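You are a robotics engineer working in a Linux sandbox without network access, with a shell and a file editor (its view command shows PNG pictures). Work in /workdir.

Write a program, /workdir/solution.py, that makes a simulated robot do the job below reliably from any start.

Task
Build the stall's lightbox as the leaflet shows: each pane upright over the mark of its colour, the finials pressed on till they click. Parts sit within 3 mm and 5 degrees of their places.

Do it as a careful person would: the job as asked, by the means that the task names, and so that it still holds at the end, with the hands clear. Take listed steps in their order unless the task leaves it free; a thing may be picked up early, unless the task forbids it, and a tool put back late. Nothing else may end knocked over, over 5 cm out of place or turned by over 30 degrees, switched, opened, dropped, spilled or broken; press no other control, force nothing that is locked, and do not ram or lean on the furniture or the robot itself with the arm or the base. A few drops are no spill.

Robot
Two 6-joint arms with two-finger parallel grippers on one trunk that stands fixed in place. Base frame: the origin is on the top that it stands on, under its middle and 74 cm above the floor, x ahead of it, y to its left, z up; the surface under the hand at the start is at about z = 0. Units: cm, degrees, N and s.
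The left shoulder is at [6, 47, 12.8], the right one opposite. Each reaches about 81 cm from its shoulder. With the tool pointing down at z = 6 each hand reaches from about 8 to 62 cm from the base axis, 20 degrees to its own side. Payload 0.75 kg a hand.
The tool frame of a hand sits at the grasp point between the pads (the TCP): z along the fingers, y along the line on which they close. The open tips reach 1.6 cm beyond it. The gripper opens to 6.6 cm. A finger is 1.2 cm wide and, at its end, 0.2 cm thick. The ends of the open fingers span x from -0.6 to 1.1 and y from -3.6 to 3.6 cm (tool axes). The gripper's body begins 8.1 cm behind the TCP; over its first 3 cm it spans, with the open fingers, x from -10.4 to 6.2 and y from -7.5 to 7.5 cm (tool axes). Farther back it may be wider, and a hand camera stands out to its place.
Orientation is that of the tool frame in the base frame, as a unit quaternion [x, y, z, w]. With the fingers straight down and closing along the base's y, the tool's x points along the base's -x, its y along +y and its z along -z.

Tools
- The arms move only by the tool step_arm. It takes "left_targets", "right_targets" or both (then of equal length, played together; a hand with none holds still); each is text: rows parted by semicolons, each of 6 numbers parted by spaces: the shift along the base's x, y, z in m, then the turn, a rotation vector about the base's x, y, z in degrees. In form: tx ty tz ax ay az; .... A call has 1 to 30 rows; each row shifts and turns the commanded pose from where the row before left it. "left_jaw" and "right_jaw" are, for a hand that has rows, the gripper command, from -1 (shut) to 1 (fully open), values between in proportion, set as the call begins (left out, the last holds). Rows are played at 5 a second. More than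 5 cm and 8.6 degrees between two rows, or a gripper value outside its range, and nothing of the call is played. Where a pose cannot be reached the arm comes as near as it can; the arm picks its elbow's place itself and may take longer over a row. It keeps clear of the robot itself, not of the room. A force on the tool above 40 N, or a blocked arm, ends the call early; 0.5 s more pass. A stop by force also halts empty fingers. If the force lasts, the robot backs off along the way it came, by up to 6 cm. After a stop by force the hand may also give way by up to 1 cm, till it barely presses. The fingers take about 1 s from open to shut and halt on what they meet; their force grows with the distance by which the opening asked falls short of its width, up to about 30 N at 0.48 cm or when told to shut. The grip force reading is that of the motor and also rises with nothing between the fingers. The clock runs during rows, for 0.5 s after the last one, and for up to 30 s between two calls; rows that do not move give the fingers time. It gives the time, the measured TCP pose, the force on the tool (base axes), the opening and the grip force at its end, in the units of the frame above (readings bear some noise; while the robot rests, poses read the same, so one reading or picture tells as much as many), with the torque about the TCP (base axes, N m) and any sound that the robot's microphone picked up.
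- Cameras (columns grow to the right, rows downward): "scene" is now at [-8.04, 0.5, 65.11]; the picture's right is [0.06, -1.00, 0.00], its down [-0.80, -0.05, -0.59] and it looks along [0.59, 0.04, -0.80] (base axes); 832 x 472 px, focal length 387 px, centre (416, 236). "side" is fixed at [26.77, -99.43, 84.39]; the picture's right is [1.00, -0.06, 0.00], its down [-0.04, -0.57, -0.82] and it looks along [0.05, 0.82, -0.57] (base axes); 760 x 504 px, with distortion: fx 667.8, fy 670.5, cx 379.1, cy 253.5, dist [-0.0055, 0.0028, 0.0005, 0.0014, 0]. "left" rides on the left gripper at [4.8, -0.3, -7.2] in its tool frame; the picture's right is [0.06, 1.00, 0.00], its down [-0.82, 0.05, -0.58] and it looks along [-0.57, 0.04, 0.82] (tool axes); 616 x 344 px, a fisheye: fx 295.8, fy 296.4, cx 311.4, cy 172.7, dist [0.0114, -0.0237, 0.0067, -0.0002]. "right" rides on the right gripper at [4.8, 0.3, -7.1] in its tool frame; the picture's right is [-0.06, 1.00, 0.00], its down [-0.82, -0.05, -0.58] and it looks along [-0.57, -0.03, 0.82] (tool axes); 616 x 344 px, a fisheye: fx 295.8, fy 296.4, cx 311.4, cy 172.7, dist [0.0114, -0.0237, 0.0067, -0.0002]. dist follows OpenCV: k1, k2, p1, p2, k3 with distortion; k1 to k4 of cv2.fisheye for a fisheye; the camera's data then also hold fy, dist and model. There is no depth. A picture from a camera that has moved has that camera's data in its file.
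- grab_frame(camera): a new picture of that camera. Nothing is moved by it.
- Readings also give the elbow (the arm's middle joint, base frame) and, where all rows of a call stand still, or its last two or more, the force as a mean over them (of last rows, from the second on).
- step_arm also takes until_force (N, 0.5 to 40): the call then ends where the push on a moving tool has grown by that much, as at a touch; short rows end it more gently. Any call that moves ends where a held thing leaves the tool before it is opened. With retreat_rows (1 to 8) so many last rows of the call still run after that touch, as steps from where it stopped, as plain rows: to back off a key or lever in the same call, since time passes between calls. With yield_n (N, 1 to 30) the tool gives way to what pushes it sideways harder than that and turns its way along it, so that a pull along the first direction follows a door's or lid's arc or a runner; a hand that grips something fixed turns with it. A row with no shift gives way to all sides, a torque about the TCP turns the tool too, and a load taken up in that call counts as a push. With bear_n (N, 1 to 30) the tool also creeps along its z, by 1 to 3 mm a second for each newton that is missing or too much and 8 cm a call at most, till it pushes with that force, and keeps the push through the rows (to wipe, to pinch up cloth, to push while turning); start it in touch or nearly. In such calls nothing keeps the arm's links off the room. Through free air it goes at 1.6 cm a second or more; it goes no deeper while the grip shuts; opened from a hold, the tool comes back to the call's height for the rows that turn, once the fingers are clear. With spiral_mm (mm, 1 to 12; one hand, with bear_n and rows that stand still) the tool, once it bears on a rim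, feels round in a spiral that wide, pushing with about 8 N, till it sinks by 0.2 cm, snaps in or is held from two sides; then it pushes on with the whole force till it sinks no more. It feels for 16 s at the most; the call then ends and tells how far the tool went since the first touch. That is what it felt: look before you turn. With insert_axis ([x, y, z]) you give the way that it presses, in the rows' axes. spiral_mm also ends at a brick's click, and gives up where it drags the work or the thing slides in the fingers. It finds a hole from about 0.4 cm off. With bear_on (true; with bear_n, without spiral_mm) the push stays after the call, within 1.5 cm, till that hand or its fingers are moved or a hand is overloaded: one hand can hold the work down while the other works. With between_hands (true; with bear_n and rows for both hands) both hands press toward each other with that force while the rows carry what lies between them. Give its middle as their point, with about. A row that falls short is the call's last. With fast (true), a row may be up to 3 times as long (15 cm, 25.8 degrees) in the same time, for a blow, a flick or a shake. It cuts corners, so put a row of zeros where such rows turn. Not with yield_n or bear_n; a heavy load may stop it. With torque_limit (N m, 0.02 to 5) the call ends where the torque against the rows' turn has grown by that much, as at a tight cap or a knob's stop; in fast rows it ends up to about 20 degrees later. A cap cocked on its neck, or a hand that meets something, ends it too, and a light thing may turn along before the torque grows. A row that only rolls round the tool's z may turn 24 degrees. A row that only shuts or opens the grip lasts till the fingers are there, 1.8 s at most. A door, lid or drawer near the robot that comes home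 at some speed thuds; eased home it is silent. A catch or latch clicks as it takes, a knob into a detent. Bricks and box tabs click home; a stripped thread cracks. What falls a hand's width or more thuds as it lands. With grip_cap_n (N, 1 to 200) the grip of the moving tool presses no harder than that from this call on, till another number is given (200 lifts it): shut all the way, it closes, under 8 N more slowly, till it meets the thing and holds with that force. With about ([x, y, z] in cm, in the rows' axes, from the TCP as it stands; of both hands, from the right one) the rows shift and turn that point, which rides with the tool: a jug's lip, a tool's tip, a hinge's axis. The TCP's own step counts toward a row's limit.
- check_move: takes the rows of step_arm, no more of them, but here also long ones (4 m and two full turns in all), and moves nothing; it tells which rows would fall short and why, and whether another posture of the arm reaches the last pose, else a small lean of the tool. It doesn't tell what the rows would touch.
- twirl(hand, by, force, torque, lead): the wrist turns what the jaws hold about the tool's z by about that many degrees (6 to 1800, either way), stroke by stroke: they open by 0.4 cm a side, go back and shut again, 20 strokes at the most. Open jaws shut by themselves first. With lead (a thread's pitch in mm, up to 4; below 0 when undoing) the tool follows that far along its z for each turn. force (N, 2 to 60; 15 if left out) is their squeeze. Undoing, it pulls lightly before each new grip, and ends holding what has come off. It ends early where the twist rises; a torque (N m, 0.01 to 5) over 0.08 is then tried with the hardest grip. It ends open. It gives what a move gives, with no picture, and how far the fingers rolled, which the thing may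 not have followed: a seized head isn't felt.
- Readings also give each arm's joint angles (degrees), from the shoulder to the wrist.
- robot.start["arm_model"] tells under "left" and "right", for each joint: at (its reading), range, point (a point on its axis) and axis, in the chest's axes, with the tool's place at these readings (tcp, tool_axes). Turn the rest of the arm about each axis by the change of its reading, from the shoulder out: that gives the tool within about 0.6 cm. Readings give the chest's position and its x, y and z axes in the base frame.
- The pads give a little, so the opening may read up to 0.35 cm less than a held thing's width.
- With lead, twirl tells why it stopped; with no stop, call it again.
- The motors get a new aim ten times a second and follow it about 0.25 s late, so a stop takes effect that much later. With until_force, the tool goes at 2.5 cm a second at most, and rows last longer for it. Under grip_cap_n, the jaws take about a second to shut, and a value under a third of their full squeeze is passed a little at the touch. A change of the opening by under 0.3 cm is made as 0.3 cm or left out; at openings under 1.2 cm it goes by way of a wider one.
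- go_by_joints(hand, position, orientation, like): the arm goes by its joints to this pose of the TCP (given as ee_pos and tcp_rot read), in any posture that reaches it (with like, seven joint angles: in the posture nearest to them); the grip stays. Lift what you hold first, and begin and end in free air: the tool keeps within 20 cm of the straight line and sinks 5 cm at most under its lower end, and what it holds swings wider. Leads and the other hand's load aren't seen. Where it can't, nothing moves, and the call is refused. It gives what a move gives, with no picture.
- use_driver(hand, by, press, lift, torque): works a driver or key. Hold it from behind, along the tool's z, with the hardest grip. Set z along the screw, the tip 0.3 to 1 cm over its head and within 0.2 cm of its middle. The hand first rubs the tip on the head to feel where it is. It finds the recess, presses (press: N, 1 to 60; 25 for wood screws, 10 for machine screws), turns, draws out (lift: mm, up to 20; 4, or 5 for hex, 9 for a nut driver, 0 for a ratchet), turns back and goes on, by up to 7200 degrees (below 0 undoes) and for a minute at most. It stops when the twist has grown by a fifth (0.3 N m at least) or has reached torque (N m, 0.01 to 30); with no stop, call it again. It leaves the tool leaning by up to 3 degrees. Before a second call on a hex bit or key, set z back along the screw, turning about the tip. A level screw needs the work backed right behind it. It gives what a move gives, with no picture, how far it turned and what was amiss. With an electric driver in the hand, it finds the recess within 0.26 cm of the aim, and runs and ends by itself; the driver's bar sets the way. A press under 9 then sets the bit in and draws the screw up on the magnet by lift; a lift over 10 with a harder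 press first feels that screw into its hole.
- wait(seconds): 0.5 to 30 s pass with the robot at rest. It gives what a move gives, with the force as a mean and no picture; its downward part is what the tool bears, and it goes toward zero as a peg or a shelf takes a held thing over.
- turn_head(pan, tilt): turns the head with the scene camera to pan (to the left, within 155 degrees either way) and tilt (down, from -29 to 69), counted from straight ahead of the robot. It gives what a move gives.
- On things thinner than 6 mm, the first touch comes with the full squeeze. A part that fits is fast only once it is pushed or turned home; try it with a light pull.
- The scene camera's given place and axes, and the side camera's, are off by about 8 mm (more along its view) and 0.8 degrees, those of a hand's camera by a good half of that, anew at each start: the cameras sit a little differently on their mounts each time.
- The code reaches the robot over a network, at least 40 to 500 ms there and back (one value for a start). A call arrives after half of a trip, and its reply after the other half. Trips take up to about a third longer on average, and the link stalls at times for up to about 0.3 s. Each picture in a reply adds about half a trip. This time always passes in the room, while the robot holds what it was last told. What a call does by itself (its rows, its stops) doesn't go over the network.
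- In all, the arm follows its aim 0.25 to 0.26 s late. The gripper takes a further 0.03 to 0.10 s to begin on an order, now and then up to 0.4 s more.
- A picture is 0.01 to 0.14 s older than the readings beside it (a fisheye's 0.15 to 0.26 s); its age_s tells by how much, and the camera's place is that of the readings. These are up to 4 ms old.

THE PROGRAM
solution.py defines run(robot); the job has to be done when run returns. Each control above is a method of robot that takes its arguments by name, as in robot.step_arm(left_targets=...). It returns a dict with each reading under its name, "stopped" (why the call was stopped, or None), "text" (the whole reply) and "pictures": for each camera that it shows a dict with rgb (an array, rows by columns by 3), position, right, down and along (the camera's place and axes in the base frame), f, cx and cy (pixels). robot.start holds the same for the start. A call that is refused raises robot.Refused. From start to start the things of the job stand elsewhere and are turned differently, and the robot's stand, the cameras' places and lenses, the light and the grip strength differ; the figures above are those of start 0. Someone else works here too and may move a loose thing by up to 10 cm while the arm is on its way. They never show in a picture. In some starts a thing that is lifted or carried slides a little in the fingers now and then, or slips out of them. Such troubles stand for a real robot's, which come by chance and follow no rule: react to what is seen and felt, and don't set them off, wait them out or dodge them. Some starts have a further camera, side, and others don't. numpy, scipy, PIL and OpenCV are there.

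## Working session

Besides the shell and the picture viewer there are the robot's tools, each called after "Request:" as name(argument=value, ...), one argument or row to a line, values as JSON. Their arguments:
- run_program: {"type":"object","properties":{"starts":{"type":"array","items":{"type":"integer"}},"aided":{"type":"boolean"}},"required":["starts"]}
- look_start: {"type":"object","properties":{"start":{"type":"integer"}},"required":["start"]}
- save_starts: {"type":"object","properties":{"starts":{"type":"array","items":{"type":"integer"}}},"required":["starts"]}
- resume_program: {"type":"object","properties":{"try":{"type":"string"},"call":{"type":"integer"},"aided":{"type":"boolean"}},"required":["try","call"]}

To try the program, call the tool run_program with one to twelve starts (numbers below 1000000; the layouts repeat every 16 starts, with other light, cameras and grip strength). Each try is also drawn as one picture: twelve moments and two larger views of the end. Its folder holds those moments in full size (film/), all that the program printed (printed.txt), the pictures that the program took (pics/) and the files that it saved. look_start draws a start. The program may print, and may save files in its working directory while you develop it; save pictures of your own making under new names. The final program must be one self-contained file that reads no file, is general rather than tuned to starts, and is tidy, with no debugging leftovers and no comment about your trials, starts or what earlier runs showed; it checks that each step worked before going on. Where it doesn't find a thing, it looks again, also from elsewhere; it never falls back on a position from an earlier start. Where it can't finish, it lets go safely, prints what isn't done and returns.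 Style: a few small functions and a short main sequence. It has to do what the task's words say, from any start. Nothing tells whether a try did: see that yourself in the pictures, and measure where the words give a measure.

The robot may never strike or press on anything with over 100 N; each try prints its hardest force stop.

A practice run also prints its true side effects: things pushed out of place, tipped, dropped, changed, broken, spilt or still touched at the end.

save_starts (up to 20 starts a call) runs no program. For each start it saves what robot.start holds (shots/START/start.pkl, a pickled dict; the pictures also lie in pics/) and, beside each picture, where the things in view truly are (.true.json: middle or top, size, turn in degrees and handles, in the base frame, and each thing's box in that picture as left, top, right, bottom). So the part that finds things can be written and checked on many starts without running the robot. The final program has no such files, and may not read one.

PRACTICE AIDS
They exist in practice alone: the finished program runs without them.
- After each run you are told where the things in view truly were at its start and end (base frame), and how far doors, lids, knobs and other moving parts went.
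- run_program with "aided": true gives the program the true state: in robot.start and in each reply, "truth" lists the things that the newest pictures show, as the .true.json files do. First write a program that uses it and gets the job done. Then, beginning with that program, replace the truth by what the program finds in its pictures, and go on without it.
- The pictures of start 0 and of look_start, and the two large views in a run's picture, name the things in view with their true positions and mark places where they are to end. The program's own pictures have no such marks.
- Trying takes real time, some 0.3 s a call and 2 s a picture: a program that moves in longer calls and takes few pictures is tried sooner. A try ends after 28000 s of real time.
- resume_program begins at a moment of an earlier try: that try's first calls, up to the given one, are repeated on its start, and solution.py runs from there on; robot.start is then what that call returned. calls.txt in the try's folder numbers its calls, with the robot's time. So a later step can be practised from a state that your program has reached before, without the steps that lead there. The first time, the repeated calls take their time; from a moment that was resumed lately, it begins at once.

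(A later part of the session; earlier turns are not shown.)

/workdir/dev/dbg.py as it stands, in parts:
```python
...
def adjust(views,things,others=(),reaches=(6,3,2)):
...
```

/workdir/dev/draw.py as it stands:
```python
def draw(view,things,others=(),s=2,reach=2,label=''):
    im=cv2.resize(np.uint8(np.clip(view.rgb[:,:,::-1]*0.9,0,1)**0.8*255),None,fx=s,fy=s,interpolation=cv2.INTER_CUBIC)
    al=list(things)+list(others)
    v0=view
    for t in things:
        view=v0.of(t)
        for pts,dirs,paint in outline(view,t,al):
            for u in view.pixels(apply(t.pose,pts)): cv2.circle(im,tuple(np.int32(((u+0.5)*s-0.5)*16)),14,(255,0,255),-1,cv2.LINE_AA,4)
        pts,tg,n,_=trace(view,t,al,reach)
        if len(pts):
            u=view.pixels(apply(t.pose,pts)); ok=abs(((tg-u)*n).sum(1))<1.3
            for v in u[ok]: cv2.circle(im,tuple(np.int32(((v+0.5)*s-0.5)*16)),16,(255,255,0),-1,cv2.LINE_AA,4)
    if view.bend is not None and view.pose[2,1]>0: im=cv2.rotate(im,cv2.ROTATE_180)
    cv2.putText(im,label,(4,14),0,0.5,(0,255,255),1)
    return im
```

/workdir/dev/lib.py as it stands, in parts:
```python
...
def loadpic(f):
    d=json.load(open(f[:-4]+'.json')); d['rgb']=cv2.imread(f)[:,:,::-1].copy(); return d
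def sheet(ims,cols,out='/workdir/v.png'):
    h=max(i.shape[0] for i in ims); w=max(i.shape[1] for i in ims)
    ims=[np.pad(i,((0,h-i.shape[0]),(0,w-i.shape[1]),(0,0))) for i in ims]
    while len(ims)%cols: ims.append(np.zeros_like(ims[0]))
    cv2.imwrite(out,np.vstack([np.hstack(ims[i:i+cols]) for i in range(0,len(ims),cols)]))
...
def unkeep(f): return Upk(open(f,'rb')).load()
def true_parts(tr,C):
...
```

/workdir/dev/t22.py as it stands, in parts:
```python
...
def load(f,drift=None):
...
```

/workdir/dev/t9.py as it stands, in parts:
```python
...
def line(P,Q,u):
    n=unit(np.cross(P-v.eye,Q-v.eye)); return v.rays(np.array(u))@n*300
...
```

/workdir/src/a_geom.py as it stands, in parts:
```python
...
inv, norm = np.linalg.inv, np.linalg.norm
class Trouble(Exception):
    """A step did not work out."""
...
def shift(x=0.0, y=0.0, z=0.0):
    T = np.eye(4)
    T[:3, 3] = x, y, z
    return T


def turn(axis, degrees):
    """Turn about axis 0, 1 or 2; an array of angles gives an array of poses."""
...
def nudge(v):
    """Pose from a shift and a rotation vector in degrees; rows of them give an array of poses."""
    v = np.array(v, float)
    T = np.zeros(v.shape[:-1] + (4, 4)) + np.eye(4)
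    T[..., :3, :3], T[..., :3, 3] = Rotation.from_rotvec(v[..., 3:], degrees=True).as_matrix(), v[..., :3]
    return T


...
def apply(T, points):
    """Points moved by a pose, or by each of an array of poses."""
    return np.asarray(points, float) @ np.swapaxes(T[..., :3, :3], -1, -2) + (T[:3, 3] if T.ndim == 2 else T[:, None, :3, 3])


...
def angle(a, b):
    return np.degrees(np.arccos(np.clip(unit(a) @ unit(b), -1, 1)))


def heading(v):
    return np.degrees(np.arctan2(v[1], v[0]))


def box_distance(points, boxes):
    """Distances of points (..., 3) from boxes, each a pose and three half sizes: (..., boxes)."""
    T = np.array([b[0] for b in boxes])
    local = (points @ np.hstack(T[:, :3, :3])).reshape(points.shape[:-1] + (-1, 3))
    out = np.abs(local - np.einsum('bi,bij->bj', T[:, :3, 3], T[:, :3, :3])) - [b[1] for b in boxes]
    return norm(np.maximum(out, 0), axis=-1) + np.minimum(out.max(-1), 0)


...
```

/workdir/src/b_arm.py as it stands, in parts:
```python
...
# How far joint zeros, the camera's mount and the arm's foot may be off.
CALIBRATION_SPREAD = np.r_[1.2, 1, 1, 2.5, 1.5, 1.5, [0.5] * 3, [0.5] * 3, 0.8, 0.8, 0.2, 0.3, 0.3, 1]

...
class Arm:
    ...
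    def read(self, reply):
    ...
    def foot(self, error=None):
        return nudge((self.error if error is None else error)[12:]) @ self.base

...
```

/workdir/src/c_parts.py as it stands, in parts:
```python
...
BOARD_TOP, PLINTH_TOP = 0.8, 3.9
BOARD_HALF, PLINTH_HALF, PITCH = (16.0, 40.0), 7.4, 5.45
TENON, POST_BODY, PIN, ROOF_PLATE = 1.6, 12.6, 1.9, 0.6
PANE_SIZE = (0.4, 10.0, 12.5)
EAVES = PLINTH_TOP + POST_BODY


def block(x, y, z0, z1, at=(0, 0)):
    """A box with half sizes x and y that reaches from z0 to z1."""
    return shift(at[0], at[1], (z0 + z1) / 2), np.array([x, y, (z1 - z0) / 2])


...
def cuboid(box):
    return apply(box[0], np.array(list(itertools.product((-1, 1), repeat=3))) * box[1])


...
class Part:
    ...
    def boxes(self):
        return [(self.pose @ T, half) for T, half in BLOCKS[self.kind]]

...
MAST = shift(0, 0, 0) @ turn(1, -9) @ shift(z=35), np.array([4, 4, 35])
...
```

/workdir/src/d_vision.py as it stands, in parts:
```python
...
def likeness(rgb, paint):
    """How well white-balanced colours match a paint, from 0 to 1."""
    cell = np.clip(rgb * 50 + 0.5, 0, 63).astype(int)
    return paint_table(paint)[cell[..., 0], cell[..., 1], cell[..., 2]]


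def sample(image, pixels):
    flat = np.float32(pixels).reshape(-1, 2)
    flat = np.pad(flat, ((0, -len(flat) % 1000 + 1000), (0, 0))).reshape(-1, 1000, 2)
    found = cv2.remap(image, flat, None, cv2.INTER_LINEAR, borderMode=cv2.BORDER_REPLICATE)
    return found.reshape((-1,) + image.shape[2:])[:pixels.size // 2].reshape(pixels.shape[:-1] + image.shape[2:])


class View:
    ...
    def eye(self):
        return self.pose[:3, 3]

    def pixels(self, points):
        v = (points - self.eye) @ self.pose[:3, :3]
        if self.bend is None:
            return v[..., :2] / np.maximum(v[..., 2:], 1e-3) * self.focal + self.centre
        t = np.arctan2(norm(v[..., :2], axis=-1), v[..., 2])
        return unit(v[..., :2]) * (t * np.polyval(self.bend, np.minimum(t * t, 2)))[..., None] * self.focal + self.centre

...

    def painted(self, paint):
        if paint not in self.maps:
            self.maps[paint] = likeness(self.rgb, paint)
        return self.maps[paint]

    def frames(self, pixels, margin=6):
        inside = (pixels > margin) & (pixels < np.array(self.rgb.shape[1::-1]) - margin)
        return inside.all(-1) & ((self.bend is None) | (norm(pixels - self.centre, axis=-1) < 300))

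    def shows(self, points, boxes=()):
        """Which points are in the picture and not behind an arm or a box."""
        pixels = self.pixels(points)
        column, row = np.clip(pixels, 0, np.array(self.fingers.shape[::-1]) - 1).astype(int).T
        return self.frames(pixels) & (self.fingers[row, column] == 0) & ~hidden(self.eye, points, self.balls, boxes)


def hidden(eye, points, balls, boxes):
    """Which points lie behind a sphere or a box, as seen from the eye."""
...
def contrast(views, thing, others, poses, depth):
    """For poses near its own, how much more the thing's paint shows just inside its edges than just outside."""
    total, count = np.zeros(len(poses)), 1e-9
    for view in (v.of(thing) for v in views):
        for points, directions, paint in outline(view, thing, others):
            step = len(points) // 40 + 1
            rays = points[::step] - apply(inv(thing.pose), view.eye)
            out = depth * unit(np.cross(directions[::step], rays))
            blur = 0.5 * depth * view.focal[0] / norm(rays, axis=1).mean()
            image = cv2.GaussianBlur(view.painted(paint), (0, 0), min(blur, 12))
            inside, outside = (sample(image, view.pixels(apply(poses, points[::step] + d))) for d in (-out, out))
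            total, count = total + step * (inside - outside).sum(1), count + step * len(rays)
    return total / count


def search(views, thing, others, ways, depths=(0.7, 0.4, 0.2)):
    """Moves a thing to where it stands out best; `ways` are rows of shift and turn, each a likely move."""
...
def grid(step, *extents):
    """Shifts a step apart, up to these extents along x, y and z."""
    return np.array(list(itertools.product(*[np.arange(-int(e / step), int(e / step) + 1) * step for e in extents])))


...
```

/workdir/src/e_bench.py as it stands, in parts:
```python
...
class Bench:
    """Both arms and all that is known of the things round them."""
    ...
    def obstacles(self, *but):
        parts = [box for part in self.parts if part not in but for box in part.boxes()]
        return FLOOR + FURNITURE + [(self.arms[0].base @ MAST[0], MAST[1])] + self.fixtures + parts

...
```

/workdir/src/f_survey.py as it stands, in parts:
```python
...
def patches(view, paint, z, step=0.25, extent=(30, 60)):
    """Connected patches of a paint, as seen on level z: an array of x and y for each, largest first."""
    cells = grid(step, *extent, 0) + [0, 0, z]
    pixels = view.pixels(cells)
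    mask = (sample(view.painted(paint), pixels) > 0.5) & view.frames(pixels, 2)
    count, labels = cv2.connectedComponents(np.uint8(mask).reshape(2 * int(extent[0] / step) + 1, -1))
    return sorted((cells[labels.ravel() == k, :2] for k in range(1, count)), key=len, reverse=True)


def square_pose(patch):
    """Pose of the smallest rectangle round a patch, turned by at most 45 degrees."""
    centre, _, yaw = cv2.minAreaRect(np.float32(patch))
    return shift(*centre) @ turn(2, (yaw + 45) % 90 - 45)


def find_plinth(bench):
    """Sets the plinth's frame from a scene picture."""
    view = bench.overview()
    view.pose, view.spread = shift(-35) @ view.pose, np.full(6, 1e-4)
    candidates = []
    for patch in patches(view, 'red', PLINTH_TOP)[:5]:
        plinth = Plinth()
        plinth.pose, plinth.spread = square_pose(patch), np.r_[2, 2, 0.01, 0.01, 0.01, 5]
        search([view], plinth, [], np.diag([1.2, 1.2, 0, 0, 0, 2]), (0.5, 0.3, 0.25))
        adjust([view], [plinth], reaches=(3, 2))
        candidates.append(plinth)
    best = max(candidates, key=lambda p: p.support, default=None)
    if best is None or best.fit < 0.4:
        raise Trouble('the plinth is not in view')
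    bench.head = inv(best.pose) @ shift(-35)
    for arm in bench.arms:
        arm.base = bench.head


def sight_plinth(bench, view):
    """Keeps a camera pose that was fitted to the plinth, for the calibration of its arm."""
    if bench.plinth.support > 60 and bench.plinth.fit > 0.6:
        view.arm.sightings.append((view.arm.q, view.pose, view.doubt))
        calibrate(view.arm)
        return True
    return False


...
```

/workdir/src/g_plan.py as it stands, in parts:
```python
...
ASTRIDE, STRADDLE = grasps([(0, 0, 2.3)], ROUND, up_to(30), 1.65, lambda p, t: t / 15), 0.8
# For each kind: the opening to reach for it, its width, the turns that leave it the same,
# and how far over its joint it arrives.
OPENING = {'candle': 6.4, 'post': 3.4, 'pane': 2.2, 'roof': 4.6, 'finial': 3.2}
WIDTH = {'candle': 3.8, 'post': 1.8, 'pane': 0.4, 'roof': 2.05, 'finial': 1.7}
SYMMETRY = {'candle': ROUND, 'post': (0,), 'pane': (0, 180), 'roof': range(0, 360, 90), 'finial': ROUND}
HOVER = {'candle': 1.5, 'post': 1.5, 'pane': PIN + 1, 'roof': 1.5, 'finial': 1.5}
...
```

View /workdir/v.png

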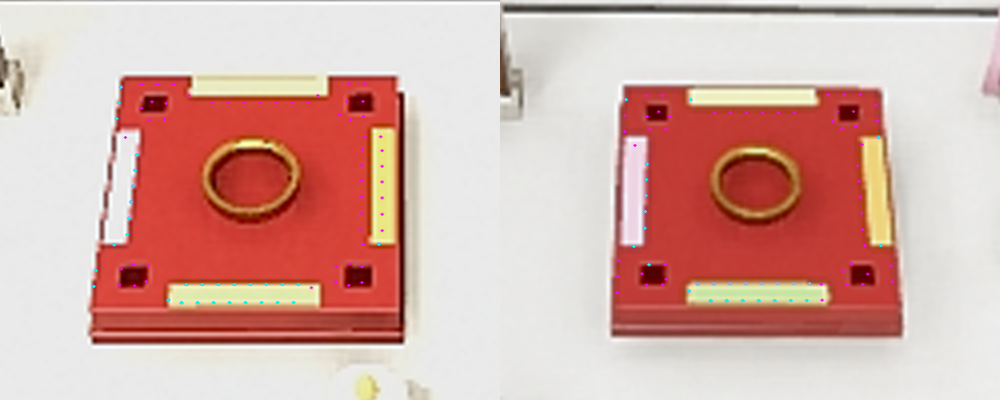

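```bash
cd /workdir; python3 - <<'EOF'
p='src/f_survey.py'; s=open(p).read()
a=s.index("        plinth.pose, plinth.spread = square_pose"); b=s.index("def sight_plinth")
s=s[:a]+'''        plinth.pose, plinth.spread = square_pose(patch), np.r_[2, 2, 2, 0.01, 0.01, 5]
        search([view], plinth, [], np.vstack([np.diag([1.2, 1.2, 0, 0, 0, 2]), np.r_[1.5 * view.pose[:3, 2], 0, 0, 0]]), (0.5, 0.3, 0.25))
        adjust([view], [plinth], reaches=(3, 2))
        candidates.append(plinth)
    best = max(candidates, key=lambda p: p.support, default=None)
    if best is None or best.fit < 0.4:
        raise Trouble('the plinth is not in view')
    bench.head = inv(best.pose) @ shift(-35)
    # What lifts the plinth off the table is the camera's error along its view, which the arms do not share.
    for arm in bench.arms:
        arm.base = inv(shift(*-view.pose[:3, 2] * best.pose[2, 3] / view.pose[2, 2]) @ best.pose) @ shift(-35)


'''+s[b:]
open(p,'w').write(s)
p='src/b_arm.py'; s=open(p).read()
s=s.replace("0.8, 0.8, 0.2, 0.3, 0.3, 1]","1.2, 1.2, 0.2, 0.3, 0.3, 1]")
open(p,'w').write(s)
EOF
cat >> dev/lib.py <<'EOF'
def tours():
    for f in sorted(glob.glob('/workdir/runs/0[23]*/k*tour*.pkl')):
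        b,tr,C,(views,tr0)=unkeep(f)
        for v in views: v.rgb=np.float32(v.rgb); v.maps={}
        yield f.split('/')[3][4:],b,views,true_parts(tr0,C)
EOF
cat > /tmp/t.py <<'EOF'
exec(open('/workdir/dev/lib.py').read())
for f in sorted(glob.glob('/workdir/runs/02[78]_*/pics/005_scene.png')):
    class R:
        start=pickle.load(open('/workdir/shots/0/start.pkl','rb'))
        def grab_frame(s,camera): return dict(pictures=dict(scene=loadpic(f)))
    b=Bench(R()); find_plinth(b); print(f[14:25],inv(b.arms[0].base)[:3,3],end=' | ')
print(); ims=[]
for name,b,views,T in tours():
    c=[p for p in T if p.kind=='candle'][0]; row=[]
    vs=[v for v in views if v.shows(apply(c.pose,[[0,0,0.5],[0,0,6]])).all()]
    vs=[v for v in vs if v.arm is None]+sorted([v for v in vs if v.arm],key=lambda v:norm(v.eye-c.pose[:3,3]))[:4]
    for v in vs:
        u=np.int32(v.pixels(apply(c.pose,[[0,0,3.]]))[0]); r=int(5*v.focal[0]/norm(v.eye-c.pose[:3,3]))
        im=np.pad(np.uint8(np.clip(v.rgb[:,:,::-1]*0.85,0,1)*255),((200,200),(200,200),(0,0)))[u[1]+200-r:u[1]+200+r,u[0]+200-r:u[0]+200+r]
        row.append(cv2.resize(im,(130,130),interpolation=cv2.INTER_CUBIC))
    ims+=row+[np.zeros((130,130,3),'u1')]*(5-len(row))
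    print(name,*[np.median(sample(v.rgb,v.pixels(apply(c.pose,[[0,0,1.],[0,0,2],[.5,0,1.5],[0,.5,1.5]]))),0) for v in vs],'fl',*[sample(v.rgb,v.pixels(apply(c.pose,[[0,0,5.5]])))[0] for v in vs[:3]])
sheet(ims,10)
EOF
python3 /tmp/t.py
```

```text
027_start1/ [33.75  2.34  0.  ] | 027_start2/ [39.03 -3.84  0.  ] | 028_start19 [36.96  2.08  0.  ] | 028_start20 [37.22 11.93 -0.  ] | 028_start21 [38.79  6.91  0.  ] | 028_start22 [36.35  6.48  0.  ] | 028_start23 [36.85  8.62 -0.  ] | 028_start24 [36.9  1.5  0. ] | 028_start25 [37.   -3.29  0.  ] | 028_start26 [34.99  2.   -0.  ] | 028_start28 [36.72 -2.33  0.  ] | 028_start29 [37.23 -2.76  0.  ] | 028_start30 [38.16 -2.   -0.  ] | 028_start31 [36.78 -2.59  0.  ] | 
start1 [1.01 1.   0.96] [0.81 0.76 0.65] [0.78 0.71 0.59] [0.98 0.96 0.91] [0.76 0.71 0.59] fl [0.93 0.86 0.61] [0.6  0.44 0.16] [0.78 0.63 0.26]
start2 [1.07 1.08 1.07] [1.04 1.04 1.01] [0.99 0.98 0.94] [0.99 0.98 0.94] [0.83 0.79 0.7 ] fl [1.05 1.01 0.67] [0.73 0.56 0.24] [0.9  0.77 0.37]
start19 [0.88 0.86 0.82] [1.03 1.02 0.95] [0.58 0.52 0.44] [0.76 0.68 0.57] [0.41 0.37 0.33] fl [1.11 1.09 0.98] [1.04 0.98 0.58] [0.84 0.72 0.33]
start20 [1.03 1.02 0.99] [0.64 0.61 0.57] [0.97 0.95 0.91] [0.71 0.61 0.49] [0.73 0.66 0.54] fl [0.98 0.89 0.54] [0.48 0.34 0.11] [0.62 0.47 0.2 ]
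start22 [0.9  0.89 0.84] [1.04 1.04 1.01] [0.99 0.99 0.95] [0.68 0.61 0.49] [0.84 0.81 0.7 ] fl [1.01 0.93 0.56] [1.05 0.97 0.52] [0.77 0.62 0.25]
start23 [1.03 1.03 1.01] [0.69 0.63 0.55] [0.99 0.96 0.93] [0.79 0.75 0.65] fl [1.03 0.99 0.68] [0.71 0.57 0.26] [0.85 0.68 0.31]
start24 [1.04 1.03 1.  ] [0.99 0.99 0.94] [0.83 0.79 0.73] [0.99 0.97 0.91] [0.93 0.88 0.81] fl [1.05 0.98 0.56] [1.09 1.03 0.76] [1.07 1.07 1.08]
start25 [1.09 1.09 1.06] [0.94 0.92 0.85] [0.87 0.86 0.8 ] [0.68 0.63 0.51] [0.69 0.6  0.48] fl [1.08 1.08 1.01] [0.66 0.49 0.19] [0.82 0.65 0.33]
start26 [1.05 1.05 1.03] [1.06 1.06 1.07] [0.79 0.76 0.67] [0.86 0.84 0.78] [0.78 0.74 0.64] fl [0.97 0.89 0.54] [0.73 0.57 0.27] [0.74 0.57 0.21]
start28 [1.05 1.06 1.04] [0.79 0.67 0.42] [0.8  0.75 0.65] [0.39 0.35 0.28] fl [0.76 0.67 0.41] [0.8  0.65 0.34] [0.72 0.57 0.28]
start29 [1.02 1.03 1.02] [1.03 1.03 1.  ] [0.82 0.77 0.67] [0.93 0.91 0.84] fl [1.02 0.99 0.67] [0.93 0.82 0.4 ] [0.86 0.71 0.32]
start31 [1.05 1.05 1.03] [0.78 0.64 0.35] [0.77 0.72 0.6 ] fl [0.98 0.89 0.58] [1.02 0.92 0.53] [0.68 0.51 0.19]
```

View /workdir/v.png

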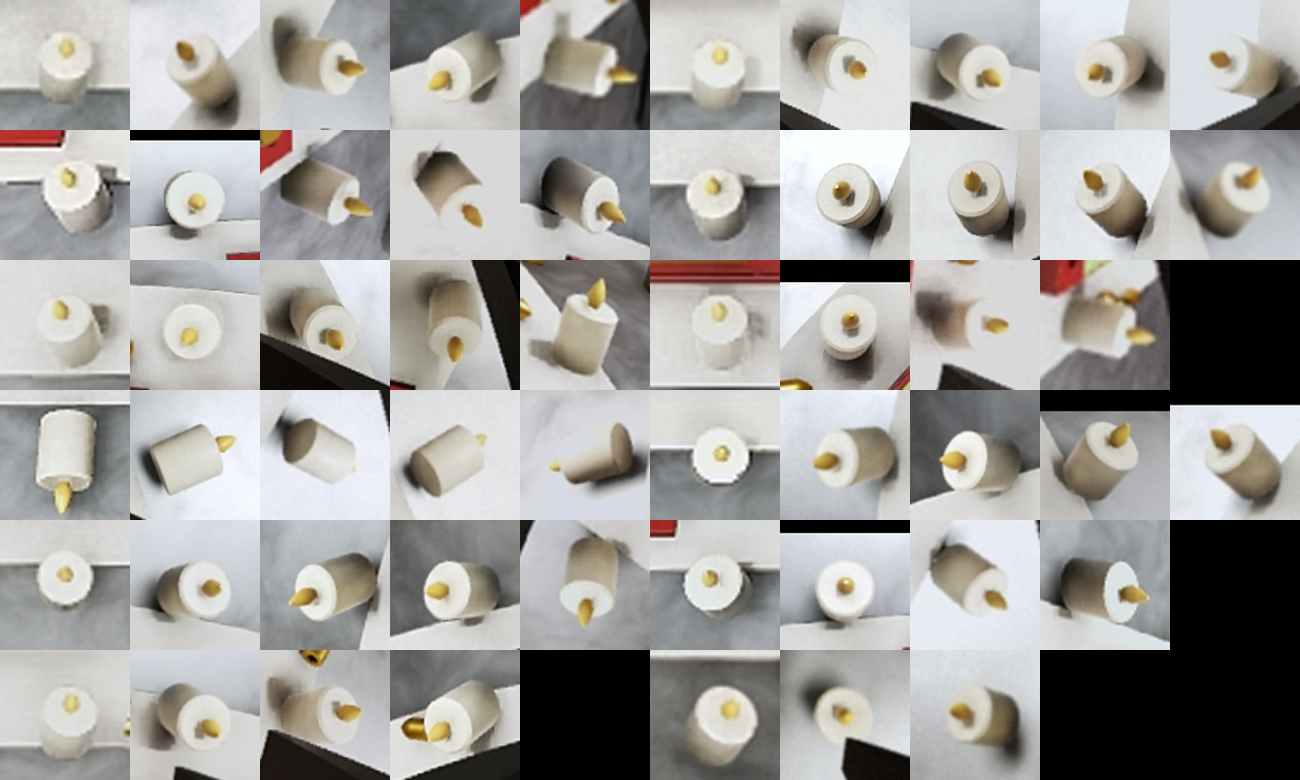

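```bash
cd /workdir; python3 - <<'EOF'
p='src/b_arm.py'; s=open(p).read()
s=s.replace("1.2, 1.2, 0.2, 0.3, 0.3, 1]","2, 1.5, 0.2, 0.3, 0.3, 1]")
open(p,'w').write(s)
p='src/e_bench.py'; s=open(p).read()
s=s.replace("self.arms[0].base @ MAST[0]","self.arms[0].foot() @ MAST[0]")
open(p,'w').write(s)
p='src/d_vision.py'; s=open(p).read()
s=s.replace('''    def painted(self, paint):
        if paint not in self.maps:
            self.maps[paint] = likeness(self.rgb, paint)
        return self.maps[paint]
''','''    def painted(self, paint, blur=0.0):
        """Where the picture shows a paint (without one, the picture itself), blurred by about so many pixels."""
        blur = 1.5 ** round(np.log(np.clip(blur, 0.2, 12)) / np.log(1.5))
        if (paint, 0) not in self.maps:
            self.maps[paint, 0] = likeness(self.rgb, paint) if paint else self.rgb
        if (paint, blur) not in self.maps:
            self.maps[paint, blur] = cv2.GaussianBlur(self.maps[paint, 0], (0, 0), blur)
        return self.maps[paint, blur]
''')
s=s.replace('''    def frames(self, pixels, margin=6):
        inside = (pixels > margin) & (pixels < np.array(self.rgb.shape[1::-1]) - margin)
        return inside.all(-1) & ((self.bend is None) | (norm(pixels - self.centre, axis=-1) < 300))

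    def shows(self, points, boxes=()):
        """Which points are in the picture and not behind an arm or a box."""
        pixels = self.pixels(points)
        column, row = np.clip(pixels, 0, np.array(self.fingers.shape[::-1]) - 1).astype(int).T
        return self.frames(pixels) & (self.fingers[row, column] == 0) & ~hidden(self.eye, points, self.balls, boxes)
''','''    def frames(self, pixels):
        """Which pixels lie in the picture, beside the camera's own fingers."""
        inside = ((pixels > 5) & (pixels < np.array(self.rgb.shape[1::-1]) - 6)).all(-1)
        return inside & (sample(self.fingers, pixels) == 0) & ((self.bend is None) | (norm(pixels - self.centre, axis=-1) < 300))

    def shows(self, points, boxes=()):
        """Which points are in the picture and not behind an arm or a box."""
        return self.frames(self.pixels(points)) & ~hidden(self.eye, points, self.balls, boxes)
''')
s=s.replace('''            image = cv2.GaussianBlur(view.painted(paint), (0, 0), min(blur, 12))
            inside, outside = (sample(image, view.pixels(apply(poses, points[::step] + d))) for d in (-out, out))
''','''            pixels = view.pixels(apply(poses, np.vstack([points[::step] - out, points[::step] + out])))
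            inside, outside = np.split(sample(view.painted(paint, blur), pixels), 2, axis=1)
            if paint == 'wax':
                # Wax is nearly as white as the board, so any change of shade counts.
                change = norm(np.subtract(*np.split(sample(view.painted(None, blur), pixels), 2, axis=1)), axis=2)
                outside = outside * np.exp(-change / 0.25)
''')
open(p,'w').write(s)
p='src/f_survey.py'; s=open(p).read()
s=s.replace("view.frames(pixels, 2)","view.frames(pixels)")
s+='''

# Points in a part that show one paint from most sides; the first is looked for first.
SIGNS = {
    'roof': [((0, 0, 4.2), 'brass')] + [((x, y, 0.6), 'red') for x in (-6.6, 0, 6.6) for y in (-6.6, 6.6)],
    'pane': [((0, y, z), None) for z in (11.9, 7, 2.6) for y in (-4.6, 4.6)],
    'post': [((x, x, z), 'wood') for z in (8, 4, 13) for x in (-0.5, 0.5)] + [((0, 0, 15), 'brass')],
    'candle': [((0, 0, 5.5), 'flame')],
    'finial': [((0, 0, 1.2), 'brass')],
}
KIT = [('roof', None, 1)] + [('pane', colour, 1) for colour in COLOURS] + [('post', None, 4), ('candle', None, 1), ('finial', None, 4)]


def lying(kind):
    return shift(z=WIDTH[kind] / 2) @ turn(1, 90)


def ground(points):
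    """The height of the table, the board or the plinth under each point."""
    x, y = np.abs(points[:, :2]).T
    return np.select([np.maximum(x, y) < PLINTH_HALF, (x < BOARD_HALF[0]) & (y < BOARD_HALF[1])], [PLINTH_TOP, BOARD_TOP])


def paint_at(views, points, paint):
    """How well the views that frame each point agree that it has this paint."""
    total, count = 0, 0.7
    for view in views:
        pixels = view.pixels(points)
        weight = view.frames(pixels)
        total, count = total + weight * sample(view.painted(paint, 1.5), pixels), count + weight
    return total / count


def sharpest(views, points, boxes, count=5):
    """The views that show these points largest."""
    size = [view.shows(points, boxes).mean() * view.focal[0] / norm(points.mean(0) - view.eye) for view in views]
    return [views[k] for k in np.argsort(size)[::-1][:count] if size[k] > 0]


def hunches(bench, views, kind, colour, count):
    """Where the paint suggests such a part: for each of the likeliest spots, the poses that it may have there."""
    signs = [(np.array(point, float), paint or colour) for point, paint in SIGNS[kind]]
    cells, poses = grid(0.5, 27, 52, 0) - 6 * X, []
    cells[:, 2] = ground(cells)
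    taken = bench.plinth.boxes() + [box for part in bench.parts for box in part.boxes()]
    for attitude in [np.eye(4)] + [lying(kind)] * (kind != 'roof'):
        anchor = apply(attitude, signs[0][0])
        spots = cells[np.argsort(-paint_at(views, cells + anchor[2] * Z, signs[0][1]))[:500]]
        spots = spots[box_distance(spots + anchor[2] * Z, taken).min(1) > 0.4]
        turned = turn(2, np.arange(0, 360, 15.0 if signs[1:] else 30.0)) @ shift(*-anchor[:2]) @ attitude
        poses.append((nudge(np.c_[spots, 0 * spots])[:, None] @ turned).reshape(-1, 4, 4))
    poses = np.vstack(poses)
    score = np.mean([paint_at(views, apply(poses, [point])[:, 0], paint) for point, paint in signs], axis=0)
    middles = apply(poses, [np.mean([point for point, _ in signs], axis=0)])[:, 0]
    for _ in range(count):
        best = score.argmax()
        if score[best] < 0.15:
            return
        apart = norm(middles - middles[best], axis=1)
        yield poses[np.flatnonzero((apart < 0.2) & (score > score[best] - 0.01))]
        score[apart < 1.8] = 0


def pin_down(bench, views, kind, colour, poses):
    """The part, fitted to the views from the best of these poses; `standing` tells how well it stands out."""
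    others, part = [bench.plinth] + bench.parts, Part(kind, poses[0], colour)
    views = sharpest(views, np.vstack([cuboid(box) for box in part.boxes()]), [box for other in others for box in other.boxes()])
    scores = [contrast(views, Part(kind, pose, colour), others, pose[None], 0.3)[0] for pose in poses]
    part.pose, part.spread = poses[np.argmax(scores)], np.r_[0.4, 0.4, 0.2, 4, 4, 10]
    search(views, part, others, swings(part, [0.4, 0.4, 0.2, 3, 3, 10]), (0.5, 0.3, 0.2))
    adjust([copy.copy(view) for view in views], [part], others, (4, 2))
    part.standing = contrast(views, part, others, part.pose[None], 0.3)[0]
    return part


def swings(part, sizes):
    """Shifts of these sizes along x, y and z, and turns round them about the part's middle."""
    lever = part.pose[:3, 3] - part.boxes()[0][0][:3, 3]
    return np.block([[np.eye(3), np.zeros((3, 3))], [np.cross(np.radians(np.eye(3)), lever), np.eye(3)]]) * np.c_[sizes]
'''
open(p,'w').write(s)
p='src/c_parts.py'; s=open(p).read()
s=s.replace("EAVES = PLINTH_TOP + POST_BODY\n","EAVES = PLINTH_TOP + POST_BODY\nCOLOURS = ('pink', 'yellow', 'orange', 'green')\nWIDTH = {'candle': 3.8, 'post': 1.8, 'pane': 0.4, 'roof': 2.05, 'finial': 1.7}\n")
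open(p,'w').write(s)
p='src/g_plan.py'; s=open(p).read()
s=s.replace("WIDTH = {'candle': 3.8, 'post': 1.8, 'pane': 0.4, 'roof': 2.05, 'finial': 1.7}\n","").replace("the opening to reach for it, its width, the turns","the opening to reach for it, the turns")
open(p,'w').write(s)
EOF
cat > dev/t29.py <<'EOF'
exec(open('/workdir/dev/lib.py').read())
def mid(p): return p.boxes()[0][0][:3,3]
sel=sys.argv[1:]
for name,b,views,T in tours():
    if sel and name[5:] not in sel: continue
    b.parts=[]; t0=time.time(); views=views[:[v.arm for v in views].index(None)+1]; line=[]
    for kind,colour,n in KIT:
        c=sorted([pin_down(b,views,kind,colour,P) for P in hunches(b,views,kind,colour,n+3)],key=lambda p:-p.standing)
        o=[]; got=[]
        for p in c:
            t=min([t for t in T if t.kind==kind and t.colour==colour],key=lambda t:norm(mid(t)-mid(p))); d=norm(mid(t)-mid(p))
            dup=any(norm(mid(p)-mid(g))<1.5 for g in got)
            if dup: continue
            ang=angle(p.pose[:3,2],t.pose[:3,2]) if kind in('finial','candle') else (heading(p.pose[:,0])-heading(t.pose[:,0])+45)%90-45
            o.append(('%.2f/%.2f d%.1f a%.0f'%(p.standing,p.fit,d,ang)) if d<1.5 else 'X%.2f/%.2f'%(p.standing,p.fit))
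            if len(got)<n: got.append(p)
        b.parts+=got; line.append((colour or kind)[:3]+': '+', '.join(o[:n+1]))
    print(name,'%.0fs'%(time.time()-t0),' | '.join(line),flush=True)
EOF
export OMP_NUM_THREADS=1; timeout 280 python3 dev/t29.py 1 2 19 20 22 23 > /tmp/a.txt 2>&1 & timeout 280 python3 dev/t29.py 24 25 26 28 29 31 > /tmp/b.txt 2>&1; wait; cat /tmp/a.txt /tmp/b.txt
```

```text
start1 7s roo: 0.50/0.82 d0.7 a-0, X0.08/0.19 | pin: 0.53/0.74 d0.2 a-0, X0.08/0.15 | yel: 0.47/0.67 d0.3 a0, X0.30/0.56 | ora: X0.09/0.16, X0.04/0.13 | gre: 0.49/0.79 d0.5 a-2, X0.20/0.34 | pos: 0.45/0.78 d0.3 a-2, 0.42/0.63 d0.4 a37, 0.40/0.54 d0.2 a18, 0.30/0.61 d0.3 a-1, X0.10/0.16 | can: 0.64/0.84 d0.4 a0, X0.29/0.26 | fin: 0.65/0.83 d0.2 a1, 0.63/0.64 d0.6 a87, 0.59/0.85 d0.3 a2, X0.29/0.38, X0.23/0.31
start2 7s roo: 0.64/0.93 d0.2 a0, X0.05/0.13 | pin: 0.53/0.75 d0.1 a-1, X0.14/0.25 | yel: 0.53/0.79 d0.2 a-0, X0.26/0.56 | ora: X0.04/0.11, X0.04/0.17 | gre: 0.40/0.87 d0.2 a-2, X0.21/0.35 | pos: 0.46/0.69 d0.2 a-7, 0.43/0.65 d0.2 a-5, 0.43/0.73 d0.2 a2, 0.38/0.69 d0.3 a-3, X0.17/0.27 | can: 0.55/0.80 d0.3 a0, X0.30/0.28 | fin: 0.59/0.65 d0.4 a175, 0.55/0.47 d0.2 a175, 0.55/0.76 d0.2 a2, X0.21/0.30, X0.17/0.45
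start19 6s roo: 0.64/0.91 d0.1 a-0, X0.07/0.14 | pin: 0.55/0.80 d0.2 a-0, X0.23/0.36 | yel: 0.53/0.80 d0.2 a-0, X0.18/0.38 | ora: X0.13/0.22, X0.11/0.24 | gre: 0.48/0.87 d0.6 a-2, X0.29/0.55 | pos: 0.51/0.72 d0.2 a-3, 0.48/0.78 d0.3 a-3, 0.41/0.68 d0.3 a-5, 0.35/0.70 d0.2 a-1 | can: X0.38/0.34, X0.17/0.26 | fin: 0.61/0.59 d0.5 a169, 0.53/0.51 d0.5 a94, 0.48/0.61 d0.7 a151, X0.17/0.39, X0.15/0.40
start20 6s roo: 0.60/0.89 d0.2 a-0, X0.06/0.13 | pin: 0.45/0.78 d0.2 a-1, X0.21/0.39 | yel: 0.34/0.84 d0.3 a-1, X0.27/0.45 | ora: X0.12/0.19, X0.08/0.20 | gre: 0.45/0.85 d0.3 a-1, X0.37/0.53 | pos: 0.41/0.76 d0.4 a-13, 0.40/0.69 d0.1 a1, 0.39/0.66 d0.3 a1, 0.35/0.56 d0.2 a9, X0.05/0.08 | can: 0.66/0.90 d0.2 a1, X0.22/0.31 | fin: 0.45/0.62 d0.5 a169, 0.42/0.52 d0.6 a94, X0.21/0.31, X0.21/0.34, X0.07/0.18
start22 6s roo: 0.70/0.94 d0.2 a-0, X0.04/0.14 | pin: 0.45/0.70 d0.3 a-1, X0.15/0.29 | yel: 0.54/0.82 d0.3 a-0, X0.24/0.49 | ora: X0.13/0.27, X0.06/0.16 | gre: 0.36/0.70 d0.2 a-0, X0.26/0.41 | pos: 0.52/0.75 d0.1 a-5, 0.51/0.72 d0.2 a2, 0.48/0.83 d0.1 a-1, 0.47/0.75 d0.2 a-2, X0.09/0.09 | can: 0.51/0.81 d0.3 a2, X0.37/0.28 | fin: 0.65/0.87 d0.3 a2, 0.56/0.92 d0.2 a2, 0.49/0.69 d0.5 a162, 0.46/0.52 d0.8 a93, X0.36/0.53
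start23 6s roo: 0.56/0.94 d0.2 a0, X0.05/0.11 | pin: 0.48/0.73 d0.0 a-0, X0.22/0.46 | yel: 0.41/0.63 d0.2 a-0, X0.07/0.18 | ora: X0.08/0.19, X0.08/0.17 | gre: 0.46/0.78 d0.4 a-2, X0.20/0.40 | pos: 0.45/0.78 d0.2 a0, 0.40/0.64 d0.3 a-10, 0.39/0.70 d0.4 a2, X0.13/0.21, X0.07/0.17 | can: X0.18/0.28, X0.05/0.12 | fin: 0.63/0.86 d0.2 a1, 0.59/0.90 d0.1 a1, 0.59/0.87 d0.2 a1, 0.59/0.89 d0.1 a1, X0.15/0.38
start24 7s roo: 0.72/0.94 d0.2 a-0, X0.05/0.11 | pin: 0.47/0.76 d0.1 a-0, X0.15/0.33 | yel: 0.59/0.83 d0.2 a-0, X0.25/0.45 | ora: X0.10/0.15, X0.05/0.14 | gre: 0.38/0.72 d0.3 a-2, X0.08/0.21 | pos: 0.42/0.68 d0.3 a1, 0.39/0.65 d0.2 a-1, 0.36/0.71 d0.2 a1, 0.32/0.64 d0.2 a2, X0.11/0.24 | can: X0.22/0.27, X0.16/0.26 | fin: 0.71/0.92 d0.2 a1, 0.68/0.83 d0.3 a1, 0.40/0.81 d0.3 a5, X0.08/0.20, X0.06/0.11
start25 6s roo: 0.67/0.93 d0.3 a-0, X0.06/0.16 | pin: 0.58/0.76 d0.2 a-0, X0.26/0.39 | yel: 0.49/0.67 d0.2 a0, X0.24/0.53 | ora: X0.13/0.32, X0.12/0.22 | gre: 0.46/0.85 d0.6 a0, X0.29/0.62 | pos: 0.48/0.68 d0.2 a13, 0.48/0.60 d0.4 a5, 0.38/0.57 d0.3 a-7, 0.36/0.67 d0.4 a3, X0.06/0.24 | can: 0.52/0.74 d0.6 a13, X0.29/0.21 | fin: 0.61/0.95 d0.2 a2, 0.54/0.61 d0.5 a170, 0.52/0.59 d1.1 a92, X0.32/0.41, X0.31/0.45
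start26 6s roo: 0.59/0.93 d0.2 a-0, X0.06/0.17 | pin: 0.49/0.73 d0.3 a0, X0.21/0.36 | yel: 0.50/0.76 d0.3 a-0, X0.26/0.52 | ora: X0.08/0.19, X0.08/0.24 | gre: 0.43/0.74 d0.5 a-0, X0.25/0.53 | pos: 0.50/0.74 d0.3 a-1, 0.39/0.76 d0.3 a1, 0.39/0.67 d0.3 a-0, 0.36/0.58 d0.2 a-9, X0.13/0.24 | can: 0.59/0.93 d0.5 a12, X0.38/0.37 | fin: 0.70/0.90 d0.2 a3, 0.64/0.93 d0.2 a2, X0.23/0.39, X0.08/0.27, X0.05/0.23
start28 7s roo: 0.62/0.93 d0.3 a0, X0.05/0.12 | pin: 0.44/0.74 d0.3 a-0, X0.19/0.31 | yel: 0.47/0.78 d0.2 a0, X0.17/0.26 | ora: X0.15/0.23, X0.13/0.28 | gre: 0.37/0.77 d0.1 a-2, X0.26/0.68 | pos: 0.49/0.80 d0.3 a1, 0.48/0.68 d0.3 a-2, 0.46/0.67 d0.2 a-4, 0.45/0.74 d0.2 a3 | can: X0.25/0.24, X0.23/0.27 | fin: 0.69/0.88 d0.2 a2, 0.65/0.92 d0.9 a174, 0.56/0.72 d0.3 a171, 0.51/0.70 d0.2 a172, X0.14/0.33
start29 6s roo: 0.59/0.96 d0.2 a-0, X0.09/0.21 | pin: 0.47/0.73 d0.3 a0, X0.23/0.38 | yel: 0.43/0.70 d0.2 a0, X0.24/0.56 | ora: X0.05/0.14, X0.05/0.16 | gre: 0.37/0.88 d1.0 a-1, X0.25/0.38 | pos: 0.53/0.78 d0.2 a-0, 0.51/0.77 d0.2 a-4, 0.51/0.74 d0.2 a-6, 0.47/0.74 d0.1 a1, X0.13/0.19 | can: 0.61/0.88 d0.3 a0, X0.24/0.28 | fin: 0.64/0.90 d0.3 a1, 0.63/0.93 d0.3 a0, 0.56/0.98 d0.2 a0, 0.47/0.63 d0.9 a119, X0.22/0.27
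start31 6s roo: 0.54/0.91 d0.2 a-0, X0.02/0.07 | pin: 0.46/0.70 d0.2 a-0, X0.22/0.38 | yel: 0.50/0.71 d0.3 a0, X0.33/0.52 | ora: X0.11/0.33, X0.10/0.24 | gre: 0.37/0.88 d0.4 a-1, X0.09/0.23 | pos: 0.50/0.79 d0.3 a4, 0.47/0.75 d0.3 a1, 0.41/0.70 d0.3 a-0, 0.35/0.62 d0.1 a-11, X0.10/0.17 | can: 0.59/0.70 d0.3 a1, X0.21/0.28 | fin: 0.62/0.79 d0.2 a1, 0.59/0.82 d0.2 a1, 0.54/0.88 d0.2 a2, X0.27/0.13, X0.27/0.17
```

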